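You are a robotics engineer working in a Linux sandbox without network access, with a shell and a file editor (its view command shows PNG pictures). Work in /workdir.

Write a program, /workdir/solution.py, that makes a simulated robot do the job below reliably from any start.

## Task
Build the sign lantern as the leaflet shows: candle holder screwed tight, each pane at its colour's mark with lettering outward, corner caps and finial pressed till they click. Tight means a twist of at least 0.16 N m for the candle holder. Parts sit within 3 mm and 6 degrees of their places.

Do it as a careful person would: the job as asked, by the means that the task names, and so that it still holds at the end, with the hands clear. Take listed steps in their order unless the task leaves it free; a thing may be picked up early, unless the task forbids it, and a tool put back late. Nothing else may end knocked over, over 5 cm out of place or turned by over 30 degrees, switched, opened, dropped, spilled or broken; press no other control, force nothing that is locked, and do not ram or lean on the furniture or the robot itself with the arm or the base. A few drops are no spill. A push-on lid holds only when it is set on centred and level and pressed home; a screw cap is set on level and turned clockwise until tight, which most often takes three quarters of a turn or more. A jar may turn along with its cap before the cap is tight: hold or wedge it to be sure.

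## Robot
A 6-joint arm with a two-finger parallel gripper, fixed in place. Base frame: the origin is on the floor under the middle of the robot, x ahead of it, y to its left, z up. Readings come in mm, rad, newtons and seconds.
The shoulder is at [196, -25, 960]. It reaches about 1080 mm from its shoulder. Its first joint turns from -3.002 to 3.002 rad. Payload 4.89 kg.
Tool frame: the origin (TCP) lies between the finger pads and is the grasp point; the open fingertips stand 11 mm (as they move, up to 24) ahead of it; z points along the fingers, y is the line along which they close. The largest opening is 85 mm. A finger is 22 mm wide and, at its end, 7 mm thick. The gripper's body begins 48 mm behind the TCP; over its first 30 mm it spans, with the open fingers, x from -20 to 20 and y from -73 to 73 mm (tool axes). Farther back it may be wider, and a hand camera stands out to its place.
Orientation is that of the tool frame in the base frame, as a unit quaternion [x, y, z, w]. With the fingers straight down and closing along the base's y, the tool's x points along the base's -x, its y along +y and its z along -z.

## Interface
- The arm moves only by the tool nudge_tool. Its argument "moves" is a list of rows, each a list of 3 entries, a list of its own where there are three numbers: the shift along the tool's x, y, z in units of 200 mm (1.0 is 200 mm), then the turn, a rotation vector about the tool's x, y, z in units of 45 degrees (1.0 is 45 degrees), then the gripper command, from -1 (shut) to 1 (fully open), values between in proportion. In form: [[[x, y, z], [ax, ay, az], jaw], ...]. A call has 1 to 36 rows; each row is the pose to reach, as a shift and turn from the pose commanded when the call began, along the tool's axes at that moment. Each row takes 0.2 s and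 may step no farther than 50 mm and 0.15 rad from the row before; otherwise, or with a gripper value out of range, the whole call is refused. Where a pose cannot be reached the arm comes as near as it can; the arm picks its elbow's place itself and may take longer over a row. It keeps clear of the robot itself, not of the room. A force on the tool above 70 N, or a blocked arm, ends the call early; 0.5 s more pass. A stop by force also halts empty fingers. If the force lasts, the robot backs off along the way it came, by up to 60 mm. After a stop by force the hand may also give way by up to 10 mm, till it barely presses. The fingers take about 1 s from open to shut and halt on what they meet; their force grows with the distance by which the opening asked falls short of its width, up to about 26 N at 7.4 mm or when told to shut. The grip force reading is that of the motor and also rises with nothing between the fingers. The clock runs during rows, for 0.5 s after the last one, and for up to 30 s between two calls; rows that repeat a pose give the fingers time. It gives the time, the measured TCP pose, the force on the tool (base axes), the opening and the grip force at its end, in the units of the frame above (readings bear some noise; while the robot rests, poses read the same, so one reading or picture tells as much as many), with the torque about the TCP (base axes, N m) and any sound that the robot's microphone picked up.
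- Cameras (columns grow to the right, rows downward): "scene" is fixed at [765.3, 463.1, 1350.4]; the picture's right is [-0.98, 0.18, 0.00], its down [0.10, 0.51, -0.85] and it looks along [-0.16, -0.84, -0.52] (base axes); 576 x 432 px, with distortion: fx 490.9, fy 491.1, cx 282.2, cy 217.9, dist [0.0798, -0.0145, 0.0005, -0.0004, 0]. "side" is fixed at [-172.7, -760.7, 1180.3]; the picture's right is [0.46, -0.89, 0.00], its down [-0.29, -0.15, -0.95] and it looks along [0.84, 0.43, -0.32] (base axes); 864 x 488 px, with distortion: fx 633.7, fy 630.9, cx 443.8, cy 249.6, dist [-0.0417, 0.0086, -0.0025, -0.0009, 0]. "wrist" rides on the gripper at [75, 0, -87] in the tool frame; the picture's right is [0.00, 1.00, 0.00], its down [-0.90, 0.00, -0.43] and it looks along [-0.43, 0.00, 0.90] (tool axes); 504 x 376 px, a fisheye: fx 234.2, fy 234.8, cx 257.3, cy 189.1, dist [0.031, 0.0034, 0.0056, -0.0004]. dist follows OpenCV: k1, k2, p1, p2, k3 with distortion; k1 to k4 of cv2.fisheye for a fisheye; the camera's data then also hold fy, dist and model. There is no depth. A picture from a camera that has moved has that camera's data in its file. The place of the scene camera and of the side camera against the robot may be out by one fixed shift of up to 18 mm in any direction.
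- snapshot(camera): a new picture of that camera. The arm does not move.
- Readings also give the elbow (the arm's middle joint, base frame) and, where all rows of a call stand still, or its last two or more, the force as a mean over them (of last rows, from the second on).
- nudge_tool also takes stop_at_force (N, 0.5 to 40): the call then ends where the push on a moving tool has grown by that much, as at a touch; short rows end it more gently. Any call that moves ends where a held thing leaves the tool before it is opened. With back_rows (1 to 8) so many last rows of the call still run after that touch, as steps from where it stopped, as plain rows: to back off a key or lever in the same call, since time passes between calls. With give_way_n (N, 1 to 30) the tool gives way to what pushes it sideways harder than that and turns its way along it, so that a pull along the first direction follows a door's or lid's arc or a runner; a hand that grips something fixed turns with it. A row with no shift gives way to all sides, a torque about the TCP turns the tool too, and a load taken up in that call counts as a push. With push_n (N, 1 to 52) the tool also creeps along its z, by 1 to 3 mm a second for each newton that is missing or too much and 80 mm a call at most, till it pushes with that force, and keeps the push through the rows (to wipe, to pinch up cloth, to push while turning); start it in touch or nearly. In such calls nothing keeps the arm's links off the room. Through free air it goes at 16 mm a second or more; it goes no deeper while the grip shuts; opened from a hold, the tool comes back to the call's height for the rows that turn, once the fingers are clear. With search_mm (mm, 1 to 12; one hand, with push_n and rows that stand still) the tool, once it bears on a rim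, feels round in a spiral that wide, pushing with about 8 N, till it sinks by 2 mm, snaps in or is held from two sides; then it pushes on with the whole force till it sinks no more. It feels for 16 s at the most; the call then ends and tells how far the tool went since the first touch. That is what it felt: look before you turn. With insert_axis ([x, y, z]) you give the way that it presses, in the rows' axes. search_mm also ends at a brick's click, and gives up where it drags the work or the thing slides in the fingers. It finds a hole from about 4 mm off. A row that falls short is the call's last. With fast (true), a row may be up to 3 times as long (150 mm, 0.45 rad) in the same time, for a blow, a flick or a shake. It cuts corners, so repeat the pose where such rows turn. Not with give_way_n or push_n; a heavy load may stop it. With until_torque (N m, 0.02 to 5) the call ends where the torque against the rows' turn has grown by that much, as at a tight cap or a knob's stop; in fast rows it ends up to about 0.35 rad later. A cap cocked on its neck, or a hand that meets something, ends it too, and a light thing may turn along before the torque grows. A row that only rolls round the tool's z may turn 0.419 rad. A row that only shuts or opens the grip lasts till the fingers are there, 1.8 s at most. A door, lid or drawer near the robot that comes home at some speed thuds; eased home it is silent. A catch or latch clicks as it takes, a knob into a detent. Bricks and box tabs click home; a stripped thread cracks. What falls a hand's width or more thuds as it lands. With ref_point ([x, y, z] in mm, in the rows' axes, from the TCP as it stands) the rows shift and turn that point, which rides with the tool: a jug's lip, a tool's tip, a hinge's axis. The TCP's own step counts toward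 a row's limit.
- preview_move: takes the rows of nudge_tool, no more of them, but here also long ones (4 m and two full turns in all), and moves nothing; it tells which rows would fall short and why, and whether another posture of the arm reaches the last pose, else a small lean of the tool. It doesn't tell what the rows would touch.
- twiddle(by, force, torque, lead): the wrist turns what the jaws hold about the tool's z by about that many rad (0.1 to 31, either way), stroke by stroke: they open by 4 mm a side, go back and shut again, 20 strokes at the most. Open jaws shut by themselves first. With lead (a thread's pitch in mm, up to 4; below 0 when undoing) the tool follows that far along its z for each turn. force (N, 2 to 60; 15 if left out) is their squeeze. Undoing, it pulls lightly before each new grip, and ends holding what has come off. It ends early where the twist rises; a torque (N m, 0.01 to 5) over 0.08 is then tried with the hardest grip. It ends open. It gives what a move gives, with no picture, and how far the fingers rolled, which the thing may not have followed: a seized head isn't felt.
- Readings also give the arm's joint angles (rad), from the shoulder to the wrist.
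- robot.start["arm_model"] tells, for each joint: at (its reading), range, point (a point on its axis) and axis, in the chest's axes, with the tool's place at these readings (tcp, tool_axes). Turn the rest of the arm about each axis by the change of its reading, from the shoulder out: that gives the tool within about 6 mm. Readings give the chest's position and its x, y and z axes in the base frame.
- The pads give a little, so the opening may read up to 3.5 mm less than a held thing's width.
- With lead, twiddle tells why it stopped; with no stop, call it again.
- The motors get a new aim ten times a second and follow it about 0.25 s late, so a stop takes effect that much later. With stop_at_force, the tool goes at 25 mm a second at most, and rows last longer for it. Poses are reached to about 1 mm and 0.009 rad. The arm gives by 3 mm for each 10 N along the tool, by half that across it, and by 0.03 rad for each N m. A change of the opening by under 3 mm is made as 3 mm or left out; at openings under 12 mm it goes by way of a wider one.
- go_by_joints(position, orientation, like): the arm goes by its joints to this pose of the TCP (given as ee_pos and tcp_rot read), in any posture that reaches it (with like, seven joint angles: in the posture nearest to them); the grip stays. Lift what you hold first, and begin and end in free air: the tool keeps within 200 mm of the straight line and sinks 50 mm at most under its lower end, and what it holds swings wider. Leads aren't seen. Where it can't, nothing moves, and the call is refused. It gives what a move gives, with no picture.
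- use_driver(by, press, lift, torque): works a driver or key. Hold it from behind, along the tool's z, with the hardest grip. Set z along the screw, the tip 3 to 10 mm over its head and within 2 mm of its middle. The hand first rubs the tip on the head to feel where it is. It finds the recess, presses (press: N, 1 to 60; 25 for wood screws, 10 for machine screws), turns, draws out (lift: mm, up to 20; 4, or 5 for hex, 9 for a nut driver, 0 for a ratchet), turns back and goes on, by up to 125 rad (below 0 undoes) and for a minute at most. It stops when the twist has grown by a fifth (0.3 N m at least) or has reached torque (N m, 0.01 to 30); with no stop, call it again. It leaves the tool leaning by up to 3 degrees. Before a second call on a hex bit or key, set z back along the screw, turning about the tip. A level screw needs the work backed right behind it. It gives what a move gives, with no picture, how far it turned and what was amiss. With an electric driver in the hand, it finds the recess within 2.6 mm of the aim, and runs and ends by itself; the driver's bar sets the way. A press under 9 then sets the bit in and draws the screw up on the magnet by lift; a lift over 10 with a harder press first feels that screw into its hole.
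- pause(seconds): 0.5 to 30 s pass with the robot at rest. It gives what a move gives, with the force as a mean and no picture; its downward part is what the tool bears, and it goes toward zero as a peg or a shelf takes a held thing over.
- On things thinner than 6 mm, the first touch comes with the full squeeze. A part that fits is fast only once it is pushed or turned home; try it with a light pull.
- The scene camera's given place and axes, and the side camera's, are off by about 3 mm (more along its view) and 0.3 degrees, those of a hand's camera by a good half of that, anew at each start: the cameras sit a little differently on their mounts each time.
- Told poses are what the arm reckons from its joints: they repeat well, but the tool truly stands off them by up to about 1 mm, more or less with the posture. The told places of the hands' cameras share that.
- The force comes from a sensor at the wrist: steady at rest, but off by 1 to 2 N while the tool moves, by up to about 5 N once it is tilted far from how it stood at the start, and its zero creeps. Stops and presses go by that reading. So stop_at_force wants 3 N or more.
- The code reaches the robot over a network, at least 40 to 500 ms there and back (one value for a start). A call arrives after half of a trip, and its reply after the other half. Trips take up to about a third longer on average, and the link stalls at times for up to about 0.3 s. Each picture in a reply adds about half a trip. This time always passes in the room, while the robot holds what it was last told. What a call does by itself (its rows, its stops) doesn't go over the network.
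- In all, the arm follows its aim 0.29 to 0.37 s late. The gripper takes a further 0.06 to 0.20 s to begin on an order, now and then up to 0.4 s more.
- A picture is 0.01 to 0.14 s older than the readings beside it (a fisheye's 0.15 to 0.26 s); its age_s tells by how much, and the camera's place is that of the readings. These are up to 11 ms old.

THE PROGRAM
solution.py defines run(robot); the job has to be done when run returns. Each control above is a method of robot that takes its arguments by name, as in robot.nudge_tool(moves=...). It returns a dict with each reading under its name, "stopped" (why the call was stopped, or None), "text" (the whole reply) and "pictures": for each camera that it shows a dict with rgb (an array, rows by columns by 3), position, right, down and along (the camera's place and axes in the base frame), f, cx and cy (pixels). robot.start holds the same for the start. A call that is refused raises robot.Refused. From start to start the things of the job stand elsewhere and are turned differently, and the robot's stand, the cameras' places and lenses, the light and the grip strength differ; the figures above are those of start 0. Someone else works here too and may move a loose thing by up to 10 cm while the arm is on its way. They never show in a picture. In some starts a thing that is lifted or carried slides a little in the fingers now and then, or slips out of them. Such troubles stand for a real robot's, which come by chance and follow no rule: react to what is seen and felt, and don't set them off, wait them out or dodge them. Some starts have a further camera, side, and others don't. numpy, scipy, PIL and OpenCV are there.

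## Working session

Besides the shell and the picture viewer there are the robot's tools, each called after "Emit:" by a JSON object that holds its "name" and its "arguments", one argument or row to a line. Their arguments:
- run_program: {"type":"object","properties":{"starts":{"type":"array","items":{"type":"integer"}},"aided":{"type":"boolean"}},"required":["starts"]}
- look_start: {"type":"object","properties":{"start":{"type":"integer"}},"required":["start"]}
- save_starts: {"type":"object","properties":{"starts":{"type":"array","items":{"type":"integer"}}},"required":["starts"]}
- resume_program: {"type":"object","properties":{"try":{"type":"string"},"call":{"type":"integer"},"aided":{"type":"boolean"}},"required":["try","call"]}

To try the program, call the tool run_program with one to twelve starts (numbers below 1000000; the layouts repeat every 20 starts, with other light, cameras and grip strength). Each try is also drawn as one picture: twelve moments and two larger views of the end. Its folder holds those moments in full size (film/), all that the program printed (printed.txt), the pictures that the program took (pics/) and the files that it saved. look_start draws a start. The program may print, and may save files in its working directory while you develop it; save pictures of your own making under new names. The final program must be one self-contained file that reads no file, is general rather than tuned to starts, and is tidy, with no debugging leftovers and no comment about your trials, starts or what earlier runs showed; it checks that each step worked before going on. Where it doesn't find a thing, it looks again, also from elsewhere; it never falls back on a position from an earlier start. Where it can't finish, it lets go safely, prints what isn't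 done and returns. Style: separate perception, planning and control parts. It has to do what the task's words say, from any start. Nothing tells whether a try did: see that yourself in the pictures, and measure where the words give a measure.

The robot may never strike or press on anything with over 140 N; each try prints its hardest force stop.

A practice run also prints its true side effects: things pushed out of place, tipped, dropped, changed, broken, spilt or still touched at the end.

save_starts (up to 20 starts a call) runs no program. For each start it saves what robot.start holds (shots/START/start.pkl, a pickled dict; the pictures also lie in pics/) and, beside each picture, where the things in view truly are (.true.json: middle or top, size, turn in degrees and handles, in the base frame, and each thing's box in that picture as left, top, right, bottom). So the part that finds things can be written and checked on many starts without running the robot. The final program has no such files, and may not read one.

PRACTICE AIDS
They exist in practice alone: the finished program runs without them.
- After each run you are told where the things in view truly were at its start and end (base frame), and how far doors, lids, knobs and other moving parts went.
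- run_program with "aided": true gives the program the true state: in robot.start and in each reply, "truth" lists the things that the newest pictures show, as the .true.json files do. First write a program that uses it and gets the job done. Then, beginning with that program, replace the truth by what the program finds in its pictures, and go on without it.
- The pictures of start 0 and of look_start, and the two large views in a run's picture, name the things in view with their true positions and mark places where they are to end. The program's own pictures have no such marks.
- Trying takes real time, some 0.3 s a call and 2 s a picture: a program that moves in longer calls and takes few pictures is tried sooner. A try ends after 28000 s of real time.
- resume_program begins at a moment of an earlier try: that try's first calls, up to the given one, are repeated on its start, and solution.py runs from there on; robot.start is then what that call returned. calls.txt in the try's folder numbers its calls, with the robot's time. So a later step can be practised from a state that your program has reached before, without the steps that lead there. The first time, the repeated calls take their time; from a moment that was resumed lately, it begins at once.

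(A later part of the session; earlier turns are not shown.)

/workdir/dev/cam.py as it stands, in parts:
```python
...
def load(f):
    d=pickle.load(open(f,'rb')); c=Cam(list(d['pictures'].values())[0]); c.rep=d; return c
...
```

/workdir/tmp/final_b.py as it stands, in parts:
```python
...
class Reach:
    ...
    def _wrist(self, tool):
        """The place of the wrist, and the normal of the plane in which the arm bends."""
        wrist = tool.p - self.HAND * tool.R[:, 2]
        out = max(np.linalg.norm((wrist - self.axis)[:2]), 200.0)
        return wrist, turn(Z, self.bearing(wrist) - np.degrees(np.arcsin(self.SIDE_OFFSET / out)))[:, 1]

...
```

```bash
cd /workdir && cat dev/src/50_job.py
```

```text
# ======================================================================================
# The job
# ======================================================================================


class Builder:
    """Builds the lantern in the order of the leaflet."""

    TIGHT = 0.26        # N m, well over the least twist that counts as tight
    STROKE = 240        # degrees of one turn of the wrist

    def __init__(self, robot):
        self.arm, self.kit = Arm(robot), Kit()
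        self.scout = Scout(self.arm, self.kit)
        self.fitter = Fitter(self.arm, self.kit, self.scout)
        self.scene_camera = told_camera_pose(robot.start["pictures"]["scene"])

    def steps(self):
        """(what is to be done, how) for each step."""
        step = functools.partial
        return [("finding the kit", self.survey), ("candle holder", self.fit_holder),
                ("candle", step(self.put_on, "candle", Seat(Pose(17.5 * Z), 12))),
                ("chimney", step(self.put_on, "chimney", Seat(Pose(17.5 * Z), 53, rim=9))),
                *[(f"post {k + 1}", self.fit_post) for k in range(4)],
                *[(f"{colour} pane", step(self.fit_pane, colour)) for colour in PANE_COLOURS],
                ("top frame", step(self.put_on, "top frame", Seat(Pose(POST_LENGTH * Z), PIN))),
                *[(f"corner cap {k + 1}", step(self.fit_cap, k)) for k in range(4)],
                ("roof", self.fit_roof), ("finial", self.fit_finial)]

    def do(self, step):
        """Does a step; a part that slips out of the fingers is looked for, and the step begun anew."""
        arm, kit = self.arm, self.kit
        for attempt in range(3):
            try:
                return step()
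            except Slipped:
                part, kit.held = kit.held, None
                part.pose = Pose.upright((arm.tool @ kit.hold).at_height(kit.floor + part.kind.rest).p, part.pose.yaw)
                arm.work_fingers(part.grip.opening)     # they may have caught it again by its very top
                arm.move(arm.reach.drawn_in(arm.aim.raised(LIFT)))
                self.scout.search_for(part, attempt)
        raise Trouble("the part keeps slipping out of the fingers")

    def withdraw(self):
        """Sets down what the fingers hold, and takes the hand away."""
        arm = self.arm
        try:
            if self.kit.held:
                arm.move(arm.reach.drawn_in(arm.aim.raised(LIFT)))
                self.fitter.set_down(self.kit.held.upright)
            arm.move(arm.reach.drawn_in(arm.aim.at_height(max(arm.aim.p[2], LOOKOUT))))
        except Trouble as trouble:
            print(f"The hand could not be taken away: {trouble}.")

    def survey(self):
        eye = self.scene_camera
        workplace = eye.p + eye.R[:, 2] * (WORK_HEIGHT - eye.p[2]) / eye.R[2, 2]
        self.scout.find_lantern(self.arm.reach.bearing(workplace))
        self.scout.find_kit()

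    def fit_holder(self):
        arm, kit, fitter = self.arm, self.kit, self.fitter
        holder = kit.loose("candle holder")[0]
        fitter.take(holder)
        if holder.lean:
            fitter.set_down(fitter.planner.handiest(holder, holder.home))
            fitter.take(holder)
        if holder.lean:
            raise Trouble("the candle holder cannot be taken from straight above")
        wound_back = arm.reach.easy_facing(kit.base.p) + self.STROKE / 2 + 10 - kit.base.yaw
        fitter.insert(Seat(Pose.upright(6.4 * Z, wound_back), 8))
        tight = self.screw_down()
        fitter.leave_on(Seat(Pose(3.5 * Z), 0))
        if not tight:
            raise Trouble("the candle holder is not screwed down tight")

    def screw_down(self):
        """Turns the holder clockwise, stroke by stroke. Returns whether it got tight, and did not just jam at once."""
        arm = self.arm
        start, slack = arm.aim, arm.twist()
        for stroke in range(10):
            arm.move(arm.aim.raised(-3.5))
            if arm.roll(self.STROKE, torque=0.14):
                for _ in range(12):
                    arm.send([arm.aim.stepped([0, 0, 0, 0, 0, 3])])
                    if arm.twist() - slack > self.TIGHT:
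                        return stroke > 0
            else:
                arm.move(arm.aim.raised(2.8))
            arm.work_fingers(self.kit.held.grip.opening)
            arm.move(Pose(arm.aim.p, start.R))
            arm.work_fingers(0)
        return False

    def put_on(self, name, seat, click=False):
        arm, fitter = self.arm, self.fitter
        part = self.kit.loose(name)[0]
        fitter.take(part)
        seat.pose = fitter.planner.handiest(part, seat.pose, self.kit.pose_of(seat.anchor))
        arm.clicked = False
        fitter.insert(seat)
        for force in 16, 23, 30:
            if click and not arm.clicked:
                arm.press(force)
        fitter.leave_on(seat)
        if click and not arm.clicked:
            fitter.press_from_above(part)
            if not arm.clicked:
                raise Trouble(f"the {name} did not click")

    def fit_post(self):
        """Fills the free corner that lies farthest from the robot."""
        kit = self.kit
        free = [corner for corner in fourfold(np.array([CORNER, CORNER, 0]))
                if all(np.linalg.norm(corner - post.seat.p) > 20 for post in kit.fitted("post"))]
        corner = max(free, key=lambda corner: np.linalg.norm(kit.base @ corner - self.arm.reach.axis))
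        self.put_on("post", Seat(Pose(corner), TENON))

    def fit_pane(self, colour):
        part = self.kit.loose(f"{colour} pane")[0]

        def seat_for(way):
            outward = np.sign(part.front @ way.R[:, 1])
            return Pose(R=turn(Z, 90 * self.kit.marks[colour])) @ Pose.upright(CORNER * X, -90 * outward)

        self.fitter.take(part, seat_for)
        seat = Seat(seat_for(part.pose), POST_LENGTH + PIN)
        self.fitter.insert(seat)
        self.fitter.leave_on(seat)

    def fit_cap(self, number):
        self.put_on("corner cap", Seat(Pose(120.7 * Z), 10, anchor=self.kit.fitted("post")[number]), click=True)

    def fit_roof(self):
        self.put_on("roof", Seat(Pose(3.6 * Z), 7, anchor=self.kit.fitted("top frame")[0]))

    def fit_finial(self):
        self.put_on("finial", Seat(Pose(52.6 * Z), 10, anchor=self.kit.fitted("roof")[0]), click=True)


def run(robot):
    builder = Builder(robot)
    steps = builder.steps()
    for done, (name, step) in enumerate(steps):
        try:
            builder.do(step)
        except Trouble as trouble:
            print(f"Stopped at {name}: {trouble}. Not done: {', '.join(name for name, _ in steps[done:])}.")
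            break
    else:
        print("The lantern is built.")
    builder.withdraw()
```

```bash
cd /workdir && python - <<'E'
from PIL import Image, ImageDraw
ks=[251,254,257,264,266,268,274,278,284]
W,H=504,376
im=Image.new('RGB',(W*3,H*3))
for i,k in enumerate(ks):
    p=Image.open(f'runs/028_start501/pics/{k}_wrist.png').convert('RGB').resize((W,H))
    ImageDraw.Draw(p).text((5,5),str(k),fill=(255,0,255))
    im.paste(p,(i%3*W,i//3*H))
im.save('tmp/v501.png')
E
```

```text
(no output)
```

View /workdir/tmp/v501.png

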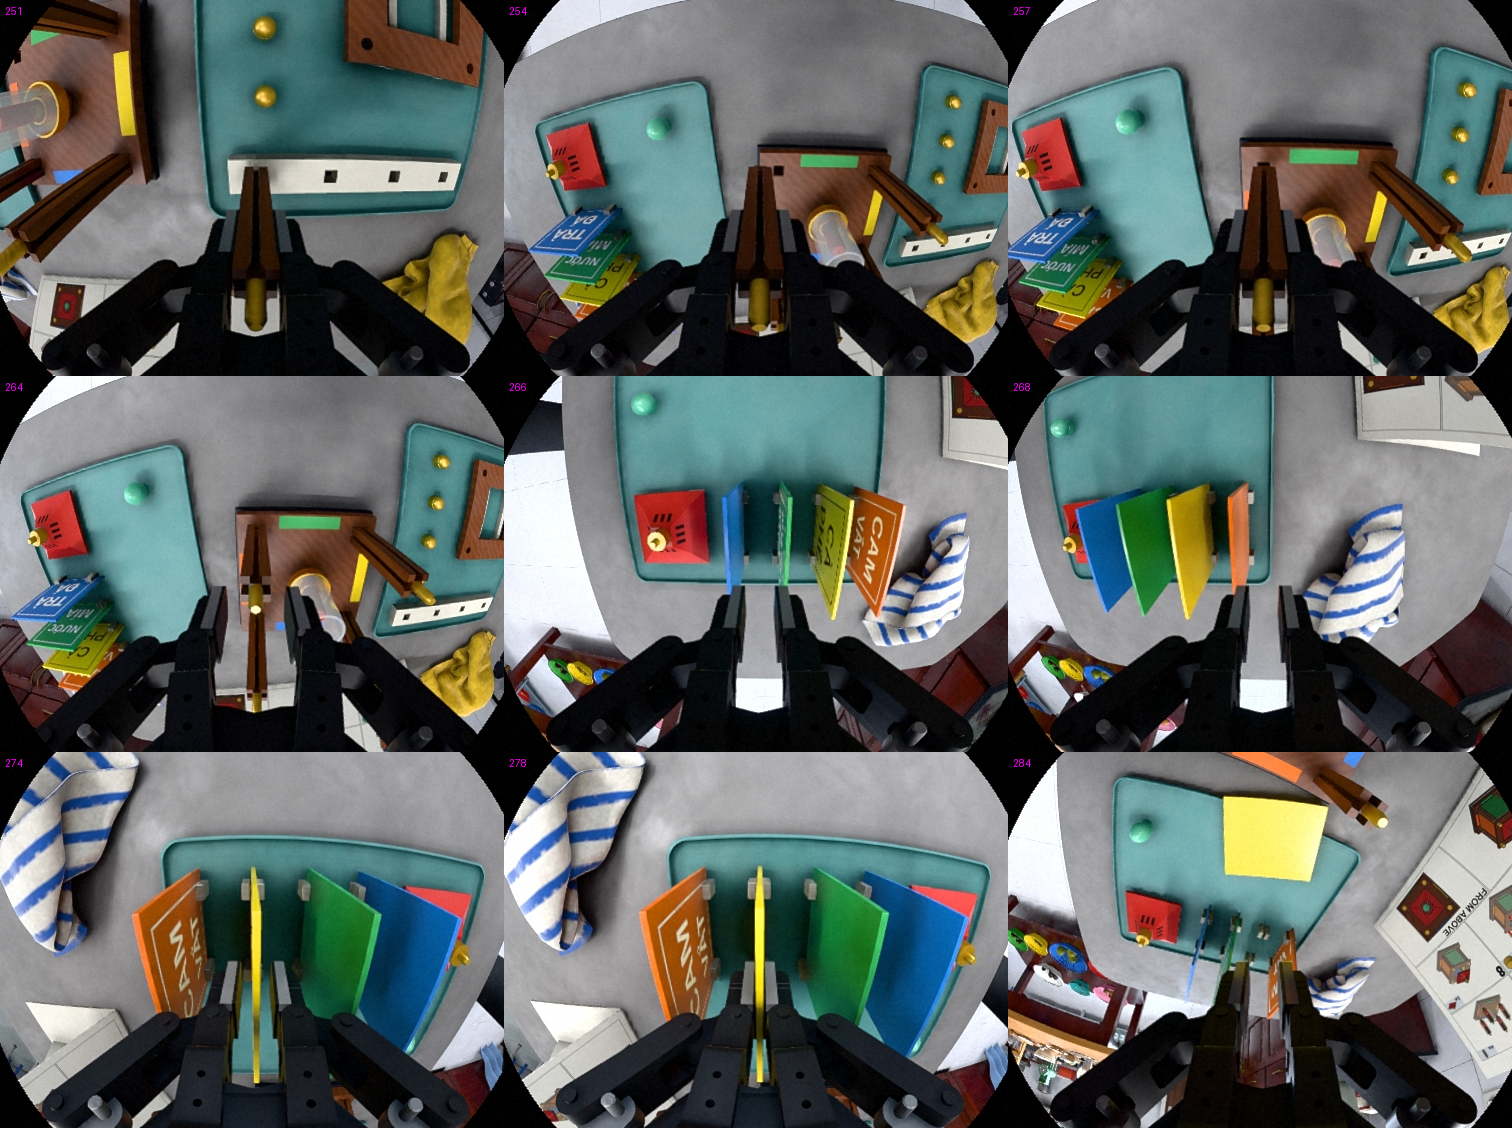

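```bash
cd /workdir && cat dev/src/40_control*.py
```

```text
# ======================================================================================
# Control
# ======================================================================================


class Slipped(Trouble):
    """The held part has left the fingers."""


class Arm:
    """Moves the arm and the fingers, and keeps their latest readings."""

    ROW_SHIFT, ROW_TURN, CALL_ROWS = 42.0, 7.8, 36
    GIVE = np.array([0.3, 0.3, 0.45])       # mm for each newton

    def __init__(self, robot):
        self.robot = robot
        self.reach = Reach(np.array(robot.start["arm_model"]["point"][0]) + robot.start["chest position"])
        self.mount, self.camera_offsets = CAMERA_IN_TOOL, []
        self.jaw = 1.0
        self.least_opening = None       # while a part is held: fingers that close farther than this have lost it
        self.clicked = False
        self._read(robot.start)
        self.aim = self.tool

    def _read(self, reply):
        self.tool = Pose(reply["ee_pos"], Rotation.from_quat(reply["tcp_rot"]).as_matrix())
        self.force, self.torque = np.array(reply["contact_force"]), np.array(reply["ft_torque"])
        self.opening, self.stopped, self.text = reply["grip_width"], reply["stopped"], reply["text"]
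        self.clicked |= any(line.startswith("heard") and ("snap" in line or "click" in line)
                            for line in self.text.splitlines())

    def send(self, poses, **options):
        """One call through the given poses. Returns whether it ran to its end."""
        start = self.aim
        steps = [start.inverse() @ pose for pose in poses]
        rows = [[(step.p / 200).tolist(), (rotation_vector(step.R) / 45).tolist(), self.jaw] for step in steps]
        try:
            self._read(self.robot.nudge_tool(moves=rows, **options))
        except self.robot.Refused as refusal:
            raise Trouble(f"a move was refused: {refusal}") from refusal
        if "out of reach" in self.text:
            self.aim, self.stopped = self.tool, "out of reach"
        elif "the measured one" in self.text:
            self.aim = self.tool
        elif self.stopped or "push_n" in options:
            turned_too = not np.allclose(start.R, poses[-1].R, atol=1e-6)
            self.aim = Pose(self.tool.p, self.tool.R if turned_too else start.R)
        else:
            self.aim = poses[-1]
        if self.least_opening and (self.opening < self.least_opening or "left the tool" in self.text):
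            self.least_opening = None
            raise Slipped("it slipped out of the fingers")
        return not self.stopped

    def _leg(self, start, end):
        """Rows along a straight line, easing in and out."""
        swing = self.reach.swing(start, end)
        angle = abs(swing) + np.linalg.norm(rotation_vector(start.R.T @ turn(Z, -swing) @ end.R))
        count = int(np.ceil(max(np.linalg.norm(end.p - start.p) / self.ROW_SHIFT, angle / self.ROW_TURN))) + 3
        ramp = np.minimum(1.0, np.minimum(np.arange(1, count + 1), np.arange(count, 0, -1)) / 4)
        return self.reach.between(start, end, np.cumsum(ramp) / ramp.sum())

    def move(self, *stops):
        """Goes through free air by way of the given poses."""
        poses, last = [], self.aim
        for stop in stops:
            if np.linalg.norm(stop.p - last.p) > 0.05 or not np.allclose(stop.R, last.R, atol=1e-3):
                poses += self._leg(last, stop)
                last = stop
        poses.append(last)
        while poses:
            count = 1
            while (count < min(len(poses), self.CALL_ROWS)
                   and np.linalg.norm(rotation_vector(self.aim.R.T @ poses[count].R)) < 165):
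                count += 1
            if not self.send(poses[:count]):
                raise Trouble(f"the arm was stopped: {self.stopped}")
            poses = poses[count:]
        if np.linalg.norm(self.tool.p - self.aim.p) > 1.5:
            self.aim = Pose(self.tool.p, self.aim.R)

    def settle(self, target, point=(0, 0, 0)):
        """Corrects the pose in small steps until a point that rides with the tool is where target puts it."""
        for step in range(5):
            twist = rotation_vector(target.R @ self.tool.R.T)
            twist = twist * (np.abs(twist) > 0.4) * (step < 2)
            error = target @ point - Pose(self.tool.p, turn(twist, 1.0) @ self.tool.R) @ point
            error = error * (np.abs(error) > [0.58, 0.58, 1.5])
            if not twist.any() and not error.any():
                return
            self.move(Pose(self.aim.p + error, turn(twist, 1.0) @ self.aim.R))

    def feel(self, shift, force=4.0, row=1.0):
        """Goes slowly by a shift until something pushes back. Returns whether it did."""
        count = int(np.ceil(np.linalg.norm(shift) / row))
        poses = [self.aim.shifted(shift * (k + 1) / count) for k in range(count)]
        for k in range(0, count, self.CALL_ROWS):
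            if not self.send(poses[k:k + self.CALL_ROWS], stop_at_force=force):
                return True
        return False

    def press(self, force, **options):
        """Pushes straight down with a force, and eases off again."""
        idle = self.force
        self.send([self.aim] * 4, push_n=force, insert_axis=(self.aim.R.T @ -Z).tolist(), **options)
        self.send([self.aim.shifted(self.GIVE * (self.force - idle))] * 2)
        self.aim = Pose(self.tool.p, self.aim.R)

    def roll(self, degrees, torque):
        """Turns clockwise about the fingers' line until the twist grows by torque. Returns whether it did."""
        count = int(np.ceil(degrees / 9))
        return not self.send([self.aim.stepped([0, 0, 0, 0, 0, degrees * (k + 1) / count]) for k in range(count)],
                             until_torque=torque)

    def twist(self):
        """The torque against a clockwise turn, as a mean at rest."""
        readings = []
        for _ in range(3):
            self.send([self.aim])
            readings.append(self.torque[2])
        return float(np.mean(readings))

    def set_opening(self, opening):
        """Takes effect with the next move."""
        self.jaw = float(np.clip(2 * opening / 85 - 1, -1, 1))

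    def work_fingers(self, opening):
        self.set_opening(opening)
        self.send([self.aim] * 3)

    def look(self):
        """A picture of the hand camera; it also gives the finest reading of the tool's pose."""
        picture = self.robot.snapshot(camera="wrist")["pictures"]["wrist"]
        tool = told_camera_pose(picture) @ CAMERA_IN_TOOL.inverse()
        if len(self.camera_offsets) < 12:
            self.camera_offsets.append(tool.p - self.tool.p)
        self.tool = tool.shifted(-np.mean(self.camera_offsets, 0))
        return View(picture, self.tool, self.mount, self.opening)


class Worker:
    """Moves the arm among the things of the kit."""

    def __init__(self, arm, kit):
        self.arm, self.kit, self.reach = arm, kit, arm.reach
        self.planner = Planner(kit, arm.reach)

    def travel(self, goal):
        self.arm.move(*self.planner.route(self.arm.aim, goal, self.arm.opening))


class Scout(Worker):
    """Takes the hand camera to where things can be seen, and keeps the record of the kit true."""

    def look_at(self, place, distance, swing=0.0, lean=0.0):
        pose = viewpoint(place, distance, self.reach.easy_facing(place) + swing, lean)
        self.travel(self.planner.lifted_clear(pose, self.arm.opening))
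        return self.arm.look()

    def look_around(self, place, distance, attempt):
        """Pictures of a place from three sides; each attempt is from elsewhere."""
        shift = (0, 35, -35)[attempt % 3]
        return [self.look_at(place, distance, swing + shift, lean) for swing, lean in ((-55, 22), (0, 3), (55, 22))]

    def scan(self, place, distance, half_size, attempt):
        """A map of what stands around a place."""
        return TopMap(self.look_around(place, distance, attempt), place, half_size, cell=2.0)

    def find_lantern(self, bearing):
        """Finds the base from high up, and learns from it how the camera sits on the hand."""
        arm, kit = self.arm, self.kit
        arm.move(arm.aim.at_height(LOOKOUT))
        for aside, out in (0, 600), (0, 480), (-25, 620), (25, 620), (-50, 600), (50, 600), (0, 720):
            way = turn(Z, bearing + aside)[:, 0]
            arm.move(Pose(self.reach.axis + out * way + LOOKOUT * Z, tool_rotation(bearing + aside + 180)))
            base = find_base(arm.look())
            if base is None:
                continue
            facing, views = self.reach.easy_facing(base.p), []
            for swing, lean, distance in (-80, 0, 190), (0, -22, 215), (0, 25, 200), (80, 0, 190), (0, 0, 170):
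                arm.move(self.reach.drawn_in(viewpoint(base.p, distance, facing + swing, lean), spare=25))
                views.append(arm.look())
            mount, fit = calibrate(base, views)
            arm.move(arm.aim.at_height(1000))
            if fit.support > 0.5:
                arm.mount, kit.base, kit.marks = mount, fit.pose, read_marks(fit.pose, views)
                return
        raise Trouble("the base was not found")

    def find_kit(self):
        """Finds the trays, and all parts on them."""
        kit = self.kit
        for attempt, swing in enumerate((0, 60, -60)):
            kit.trays = find_trays([self.look_at(kit.base.p, 430, swing)], kit.base.p, kit.floor)
            tops = [self.scan(tray.p, 340, 250, attempt) for tray in kit.trays]
            for kind in KINDS.values():
                wanted = kind.count - len(kit.named(kind.name))
                poses = find_parts(kind, tops, kit.floor, wanted, kit.taken_places())
                kit.parts += [Part(kind, pose) for pose in poses]
            missing = [kind.name for kind in KINDS.values() if len(kit.named(kind.name)) < kind.count]
            if not missing:
                self.line_up_posts([view for top in tops for view in top.views])
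                kit.note_fixtures()
                return
        raise Trouble(f"not found: {', '.join(missing)}")

    def line_up_posts(self, views):
        """The posts stand square to their rack, and the row tells best how they are turned."""
        posts = self.kit.loose("post")
        views = [view for view in views if np.linalg.norm(view.camera.p - posts[0].pose.p) < 520]
        for _ in range(2):
            places = np.array([post.pose.p for post in posts])
            row = heading(np.linalg.svd(places - places.mean(0))[2][0])
            for post in posts:
                post.pose = Pose.upright(post.pose.p, row)
                self.sight(post, views, 6.0)

    def sight(self, part, views, span=0.0):
        """Measures a loose part anew. Returns whether it is there."""
        fit = refit(part.kind, part.pose, views, span, others=self.kit.things(but=part, opaque=True))
        if fit.support > 0.4:
            part.pose = Pose(fit.pose.p, part.pose.R) if part.shape is POST else fit.pose
        return fit.support > 0.4

    def search_for(self, part, attempt):
        """Looks for a part around the place where it was last seen, and then on the trays."""
        kit = self.kit
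        for place, distance, half_size in [(part.pose.p, 300, 170)] + [(tray.p, 340, 300) for tray in kit.trays]:
            top = self.scan(place, distance, half_size, attempt)
            for pose in find_parts(part.kind, [top], kit.floor, 1, kit.taken_places(but=part)):
                if part.shape is POST:      # it can stand only in its rack, and square to it
                    part.pose = Pose(pose.p, part.pose.R)
                    self.sight(part, top.views, 6.0)
                else:
                    part.pose = on_tray_or_table(part.kind, pose, top.views)
                return
        raise Trouble(f"the {part.kind.name} was not found standing anywhere")

    def fit_lantern(self, views, span=0.0):
        """The pose of the base as the pictures show it, by the top frame once that is on."""
        kit = self.kit
        top = next(iter(kit.fitted("top frame")), None)
        shape, pose = FRAME if top else BASE, kit.pose_of(top)
        others = kit.things(but=top, opaque=True) + [(kit.held.shape, view.tool @ kit.hold) for view in views]
        if span:
            pose = align(shape, pose, views, span, yaws=range(-24, 25, 4), twists=(-1.3, 0, 1.3), others=others)
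        fit = fit_shape(shape, pose, views, ON_TABLE, others)
        return Fit(fit.pose @ top.seat.inverse(), fit.support, fit.count) if top else fit

    def check_lantern(self, view):
        """Measures anew where the lantern stands. Returns whether it is about where it was."""
        kit, fit = self.kit, self.fit_lantern([view])
        if fit.count > 50 and fit.support > 0.5:
            shift = np.linalg.norm(fit.pose @ BASE.skin - kit.base @ BASE.skin, axis=1).max()
            kit.base = kit.base.towards(fit.pose, 1.0 if kit.fitted("top frame") or shift > 4 else 0.25)
        return fit.count <= 50 or fit.support > 0.5

    def search_for_lantern(self, attempt):
        """Looks for the lantern around the place where it was."""
        kit, before = self.kit, self.kit.base
        views = self.look_around(before.p, 330, attempt)
        kit.base = find_by_colours(before, kit.patches(), views)
        kit.base = self.fit_lantern(views, span=20.0).pose
        fit = self.fit_lantern(views)
        kit.base = fit.pose if fit.support > 0.5 else before

    def check_anchor(self, anchor, view):
        """Measures anew a fitted part on which the held one is to go; the lantern's top has some play."""
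        kit = self.kit
        others = kit.things(but=anchor, opaque=True) + [(kit.held.shape, view.tool @ kit.hold)]
        shape, yaw = (POST_PIN, 0) if anchor.shape is POST else (anchor.shape, 3)
        fit = fit_shape(shape, kit.pose_of(anchor), [view], (1.5, 1.5, 0, 0, 0, yaw), others)
        if fit.count > 12 and fit.support > 0.5:
            anchor.seat = kit.base.inverse() @ fit.pose

    def confirm(self, part):
        """Sees that a part stands on its seat, if need be from other sides."""
        kit, pose = self.kit, self.kit.pose_of(part)
        spreads = (2, 2, 2, 0, 0, 3 * bool(part.kind.symmetry))
        for swing in None, 0, 70, -70:
            view = self.arm.look() if swing is None else self.look_at(pose.p, 280, swing, 15)
            fit = fit_shape(part.shape, pose, [view], spreads, kit.things(but=part, opaque=True))
            if fit.support > 0.45 and np.linalg.norm((fit.pose.p - pose.p)[:2]) < 4:
                return
        raise Trouble(f"the {part.kind.name} does not stand on its seat")


class Fitter(Worker):
    """Takes parts, brings them onto their seats and lets go of them."""

    def __init__(self, arm, kit, scout):
        super().__init__(arm, kit)
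        self.scout = scout
        self.first_hold = None      # the held part's pose in the tool frame when it was taken

    # ---- Taking ----

    def take(self, part, seat_for=None):
        for attempt in range(6):
            if self.try_to_take(part, seat_for):
                self.kit.bumps = []
                self.arm.move(self.arm.aim.raised(LIFT))
                return
            place = part.pose.p
            self.scout.search_for(part, attempt)
            if np.linalg.norm(part.pose.p - place) > 5:     # what the fingers met may have been the part itself
                self.kit.bumps = []
        raise Trouble(f"the {part.kind.name} could not be taken")

    def look_over(self, part):
        """Pictures of a part from above it: one, or one from each side of a pane."""
        views = []
        for side in (-65, 65) if part.shape is PANE else (0,):
            self.travel(self.reach.drawn_in(part.grasp.stepped([0, side, -80, 0, 0, 0])))
            views.append(self.arm.look())
        return views

    def try_to_take(self, part, seat_for):
        arm, kit = self.arm, self.kit
        arm.set_opening(part.grip.opening)
        self.planner.choose_grasp(part)
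        views = self.look_over(part)
        if not self.scout.sight(part, views, 4.0):
            return False
        if part.shape is PANE:
            part.front = lettered_side(part.pose, views)
            self.planner.choose_grasp(part, seat_for)
        hover = self.reach.drawn_in(part.grasp.stepped([0, 0, -80, 0, 0, 0]))
        if part.shape is PANE:
            self.travel(hover)
        arm.move(hover, part.grasp.stepped([0, 0, -55, 0, 0, 0]))
        if arm.feel(part.grasp.p - arm.aim.p, force=8.0, row=5.0):
            kit.bumps.append((fingertips(arm.opening), arm.tool))
        else:
            views.append(arm.look())
            if refit(part.kind, part.pose, views[-1:]).support > 0.35 and self.scout.sight(part, views):
                arm.settle(part.grasp)
                arm.work_fingers(0)
                if abs(arm.opening - part.grip.width) < 2.5:
                    kit.held, kit.hold = part, part.hold_in(arm.look().tool)
                    self.first_hold, arm.least_opening = kit.hold, 0.5 * part.grip.width
                    return True
                arm.work_fingers(part.grip.opening)
        arm.move(arm.aim.stepped([0, 0, -20, 0, 0, 0]), hover)
        return False

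    # ---- Fitting ----

    def above(self, seat, height):
        """The tool's pose that holds the part at a height over its seat."""
        return (self.kit.pose_of(seat.anchor) @ seat.pose).raised(height) @ self.kit.hold.inverse()

    def gap(self, seat):
        """How high the held part is over its seat."""
        return self.arm.tool.p[2] - self.above(seat, 0).p[2]

    def depth(self, seat):
        """How far the tool may have to go down, if the part has slid less than the pictures tell."""
        return self.gap(seat) + max(0.0, (self.arm.tool.R @ (self.first_hold.p - self.kit.hold.p))[2])

    def measure_hold(self, views, doubt):
        """Finds how the part sits in the fingers."""
        part = self.kit.held
        hold, gain = fit_held(part.shape, self.first_hold, views, *part.play(doubt))
        if len(views) > 1:
            newest, newest_gain = fit_held(part.shape, self.first_hold, views[-1:], *part.play(doubt))
            if newest_gain > gain + 0.3:
                hold, gain = newest, newest_gain
        shift = np.linalg.norm(hold @ part.shape.skin - self.first_hold @ part.shape.skin, axis=1).max()
        self.kit.hold = hold if shift > 2 and gain > (0.12 if doubt else 0.25) else self.first_hold

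    def measure(self, seat, views, doubt):
        """Measures the held part and its seat. Returns whether the lantern is there."""
        if self.kit.held.shape is not PANE:     # a pane shows only its edge; the touch tells how far it has slid
            self.measure_hold(views, doubt)
        if not self.scout.check_lantern(views[-1]):
            return False
        if seat.anchor and seat.anchor.shape is not FRAME:
            self.scout.check_anchor(seat.anchor, views[-1])
        return True

    def line_up(self, seat, attempt):
        """Brings the held part to just over its seat's mouth, and looks on the way. Returns whether it is there."""
        arm, high, low = self.arm, seat.mouth + 42, seat.mouth + 9
        aside = turn(Z, facing_of(self.above(seat, 0)) + 45 + 90 * attempt) @ (26 * X)
        self.travel(self.above(seat, high).shifted(aside))
        views = [arm.look()]
        if self.measure(seat, views, attempt > 0):
            arm.move(self.above(seat, high))
            bumped = arm.feel(Z * (low - high), row=4.0)
            if bumped:
                arm.move(arm.aim.raised(8))
            views.append(arm.look())
            if self.measure(seat, views, attempt > 0 or bumped):
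                target = self.above(seat, max(low, min(self.gap(seat), high)))
                arm.move(arm.aim.at_height(target.p[2]))
                arm.settle(target, self.kit.hold.p)
                return True
        self.scout.search_for_lantern(attempt)
        return False

    def lower(self, seat):
        """Lowers the held part until it bears, and helps it over a rim."""
        arm = self.arm
        arm.feel(-Z * (self.depth(seat) + 5), row=max(1.0, self.gap(seat) / 35))
        if self.gap(seat) > 3:
            arm.press(10)
        if self.gap(seat) > seat.slack:
            arm.press(12, search_mm=3)

    def slide_in(self, seat):
        """Lowers the held pane between two pins and down two grooves; where it is stopped, it tries beside."""
        arm, middle = self.arm, self.arm.aim
        for aside in [0 * X] + [step * way for size in (1.2, 2.4) for way in (Y, X) for step in (size, -size)]:
            arm.move(middle.shifted(self.kit.base.R @ seat.pose.R @ aside).at_height(arm.aim.p[2]))
            if not arm.feel(Z * (POST_LENGTH - 12 - self.gap(seat)), force=3.0, row=1.3):
                arm.feel(-Z * (self.gap(seat) + 5), force=6.0, row=3.2)
                return
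            arm.move(arm.aim.raised(5))

    def insert(self, seat):
        """Brings the held part onto its seat; the touch has to come at the right height."""
        arm, part = self.arm, self.kit.held
        for attempt in range(6):
            if self.line_up(seat, attempt):
                (self.slide_in if part.shape is PANE else self.lower)(seat)
                if self.depth(seat) > -3 and self.gap(seat) < seat.slack:
                    return
                arm.move(arm.aim.raised(seat.mouth + 42 - self.gap(seat)))
        raise Trouble(f"the {part.kind.name} does not go into its place")

    def let_go(self):
        arm, kit = self.arm, self.kit
        arm.least_opening = None
        arm.work_fingers(kit.held.grip.width + 14)
        kit.held = None
        arm.move(arm.aim.stepped([0, 0, -55, 0, 0, 0]))

    def leave_on(self, seat):
        """Leaves the held part on its seat, and sees that it stands there."""
        part = self.kit.held
        part.seat = seat.anchor.seat @ seat.pose if seat.anchor else seat.pose
        self.let_go()
        self.scout.confirm(part)

    def press_from_above(self, part):
        """Presses with shut fingers on the top of a fitted part until it clicks."""
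        arm = self.arm
        top = self.kit.pose_of(part).p + Z * (part.shape.height + fingertip_lead(0))
        arm.work_fingers(0)
        self.travel(Pose(top + 10 * Z, tool_rotation(self.reach.easy_facing(top))))
        arm.feel(-15 * Z)
        for force in 24, 32, 40:
            if not arm.clicked:
                arm.press(force)
        arm.move(arm.aim.raised(30))

    def set_down(self, pose):
        """Sets the held part down on its tray; a post or a pane has to find its way into its rack."""
        arm, part = self.arm, self.kit.held
        tool = pose @ self.kit.hold.inverse()
        self.travel(tool.raised(LIFT))
        arm.settle(tool.raised(LIFT), self.kit.hold.p)
        arm.feel(-Z * (LIFT + 5), row=2.0)
        if part.shape in (POST, PANE) and arm.tool.p[2] - tool.p[2] > 4:
            arm.press(10, search_mm=4)
        part.pose = pose
        self.let_go()
```

```bash
cd /workdir && sed -n 222,245p runs/028_start501/calls.txt | cut -c1-260; python - <<'E'
import json
for k in (274,278,284):
    d=json.load(open(f'/workdir/runs/028_start501/pics/{k}_wrist.json')); print(k,{a:d[a] for a in d if a in('position','along','right')})
E
ls runs/028_start501/film
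```

```text
222 477.7 s nudge_tool
223 483.8 s nudge_tool
224 485.4 s nudge_tool
225 487.3 s nudge_tool
226 487.4 s snapshot
227 493.1 s nudge_tool
228 493.2 s snapshot
229 496.4 s nudge_tool
230 496.5 s snapshot
231 502.9 s nudge_tool
232 504.6 s nudge_tool
233 506.4 s nudge_tool
234 509.4 s nudge_tool
235 509.5 s snapshot
236 511.3 s nudge_tool
237 513.1 s nudge_tool
238 514.9 s nudge_tool
239 514.9 s snapshot
240 517.0 s nudge_tool
241 520.5 s nudge_tool
242 522.2 s nudge_tool
243 524.2 s nudge_tool
244 531.2 s nudge_tool
245 531.3 s snapshot
274 {'position': [318.7, -786.7, 915.4], 'right': [-0.7204, 0.6936, 0.0021], 'along': [0.2978, 0.3121, -0.9022]}
278 {'position': [319.8, -786.7, 915.5], 'right': [-0.7205, 0.6934, -0.0026], 'along': [0.3008, 0.3092, -0.9022]}
284 {'position': [498.1, -479.3, 993.2], 'right': [0.918, -0.3965, -0.0014], 'along': [-0.2921, -0.6739, -0.6786]}
00_0s.png
01_30s.png
02_74s.png
03_103s.png
04_134s.png
05_174s.png
06_211s.png
07_265s.png
08_328s.png
09_412s.png
10_509s.png
11_616s.png
```

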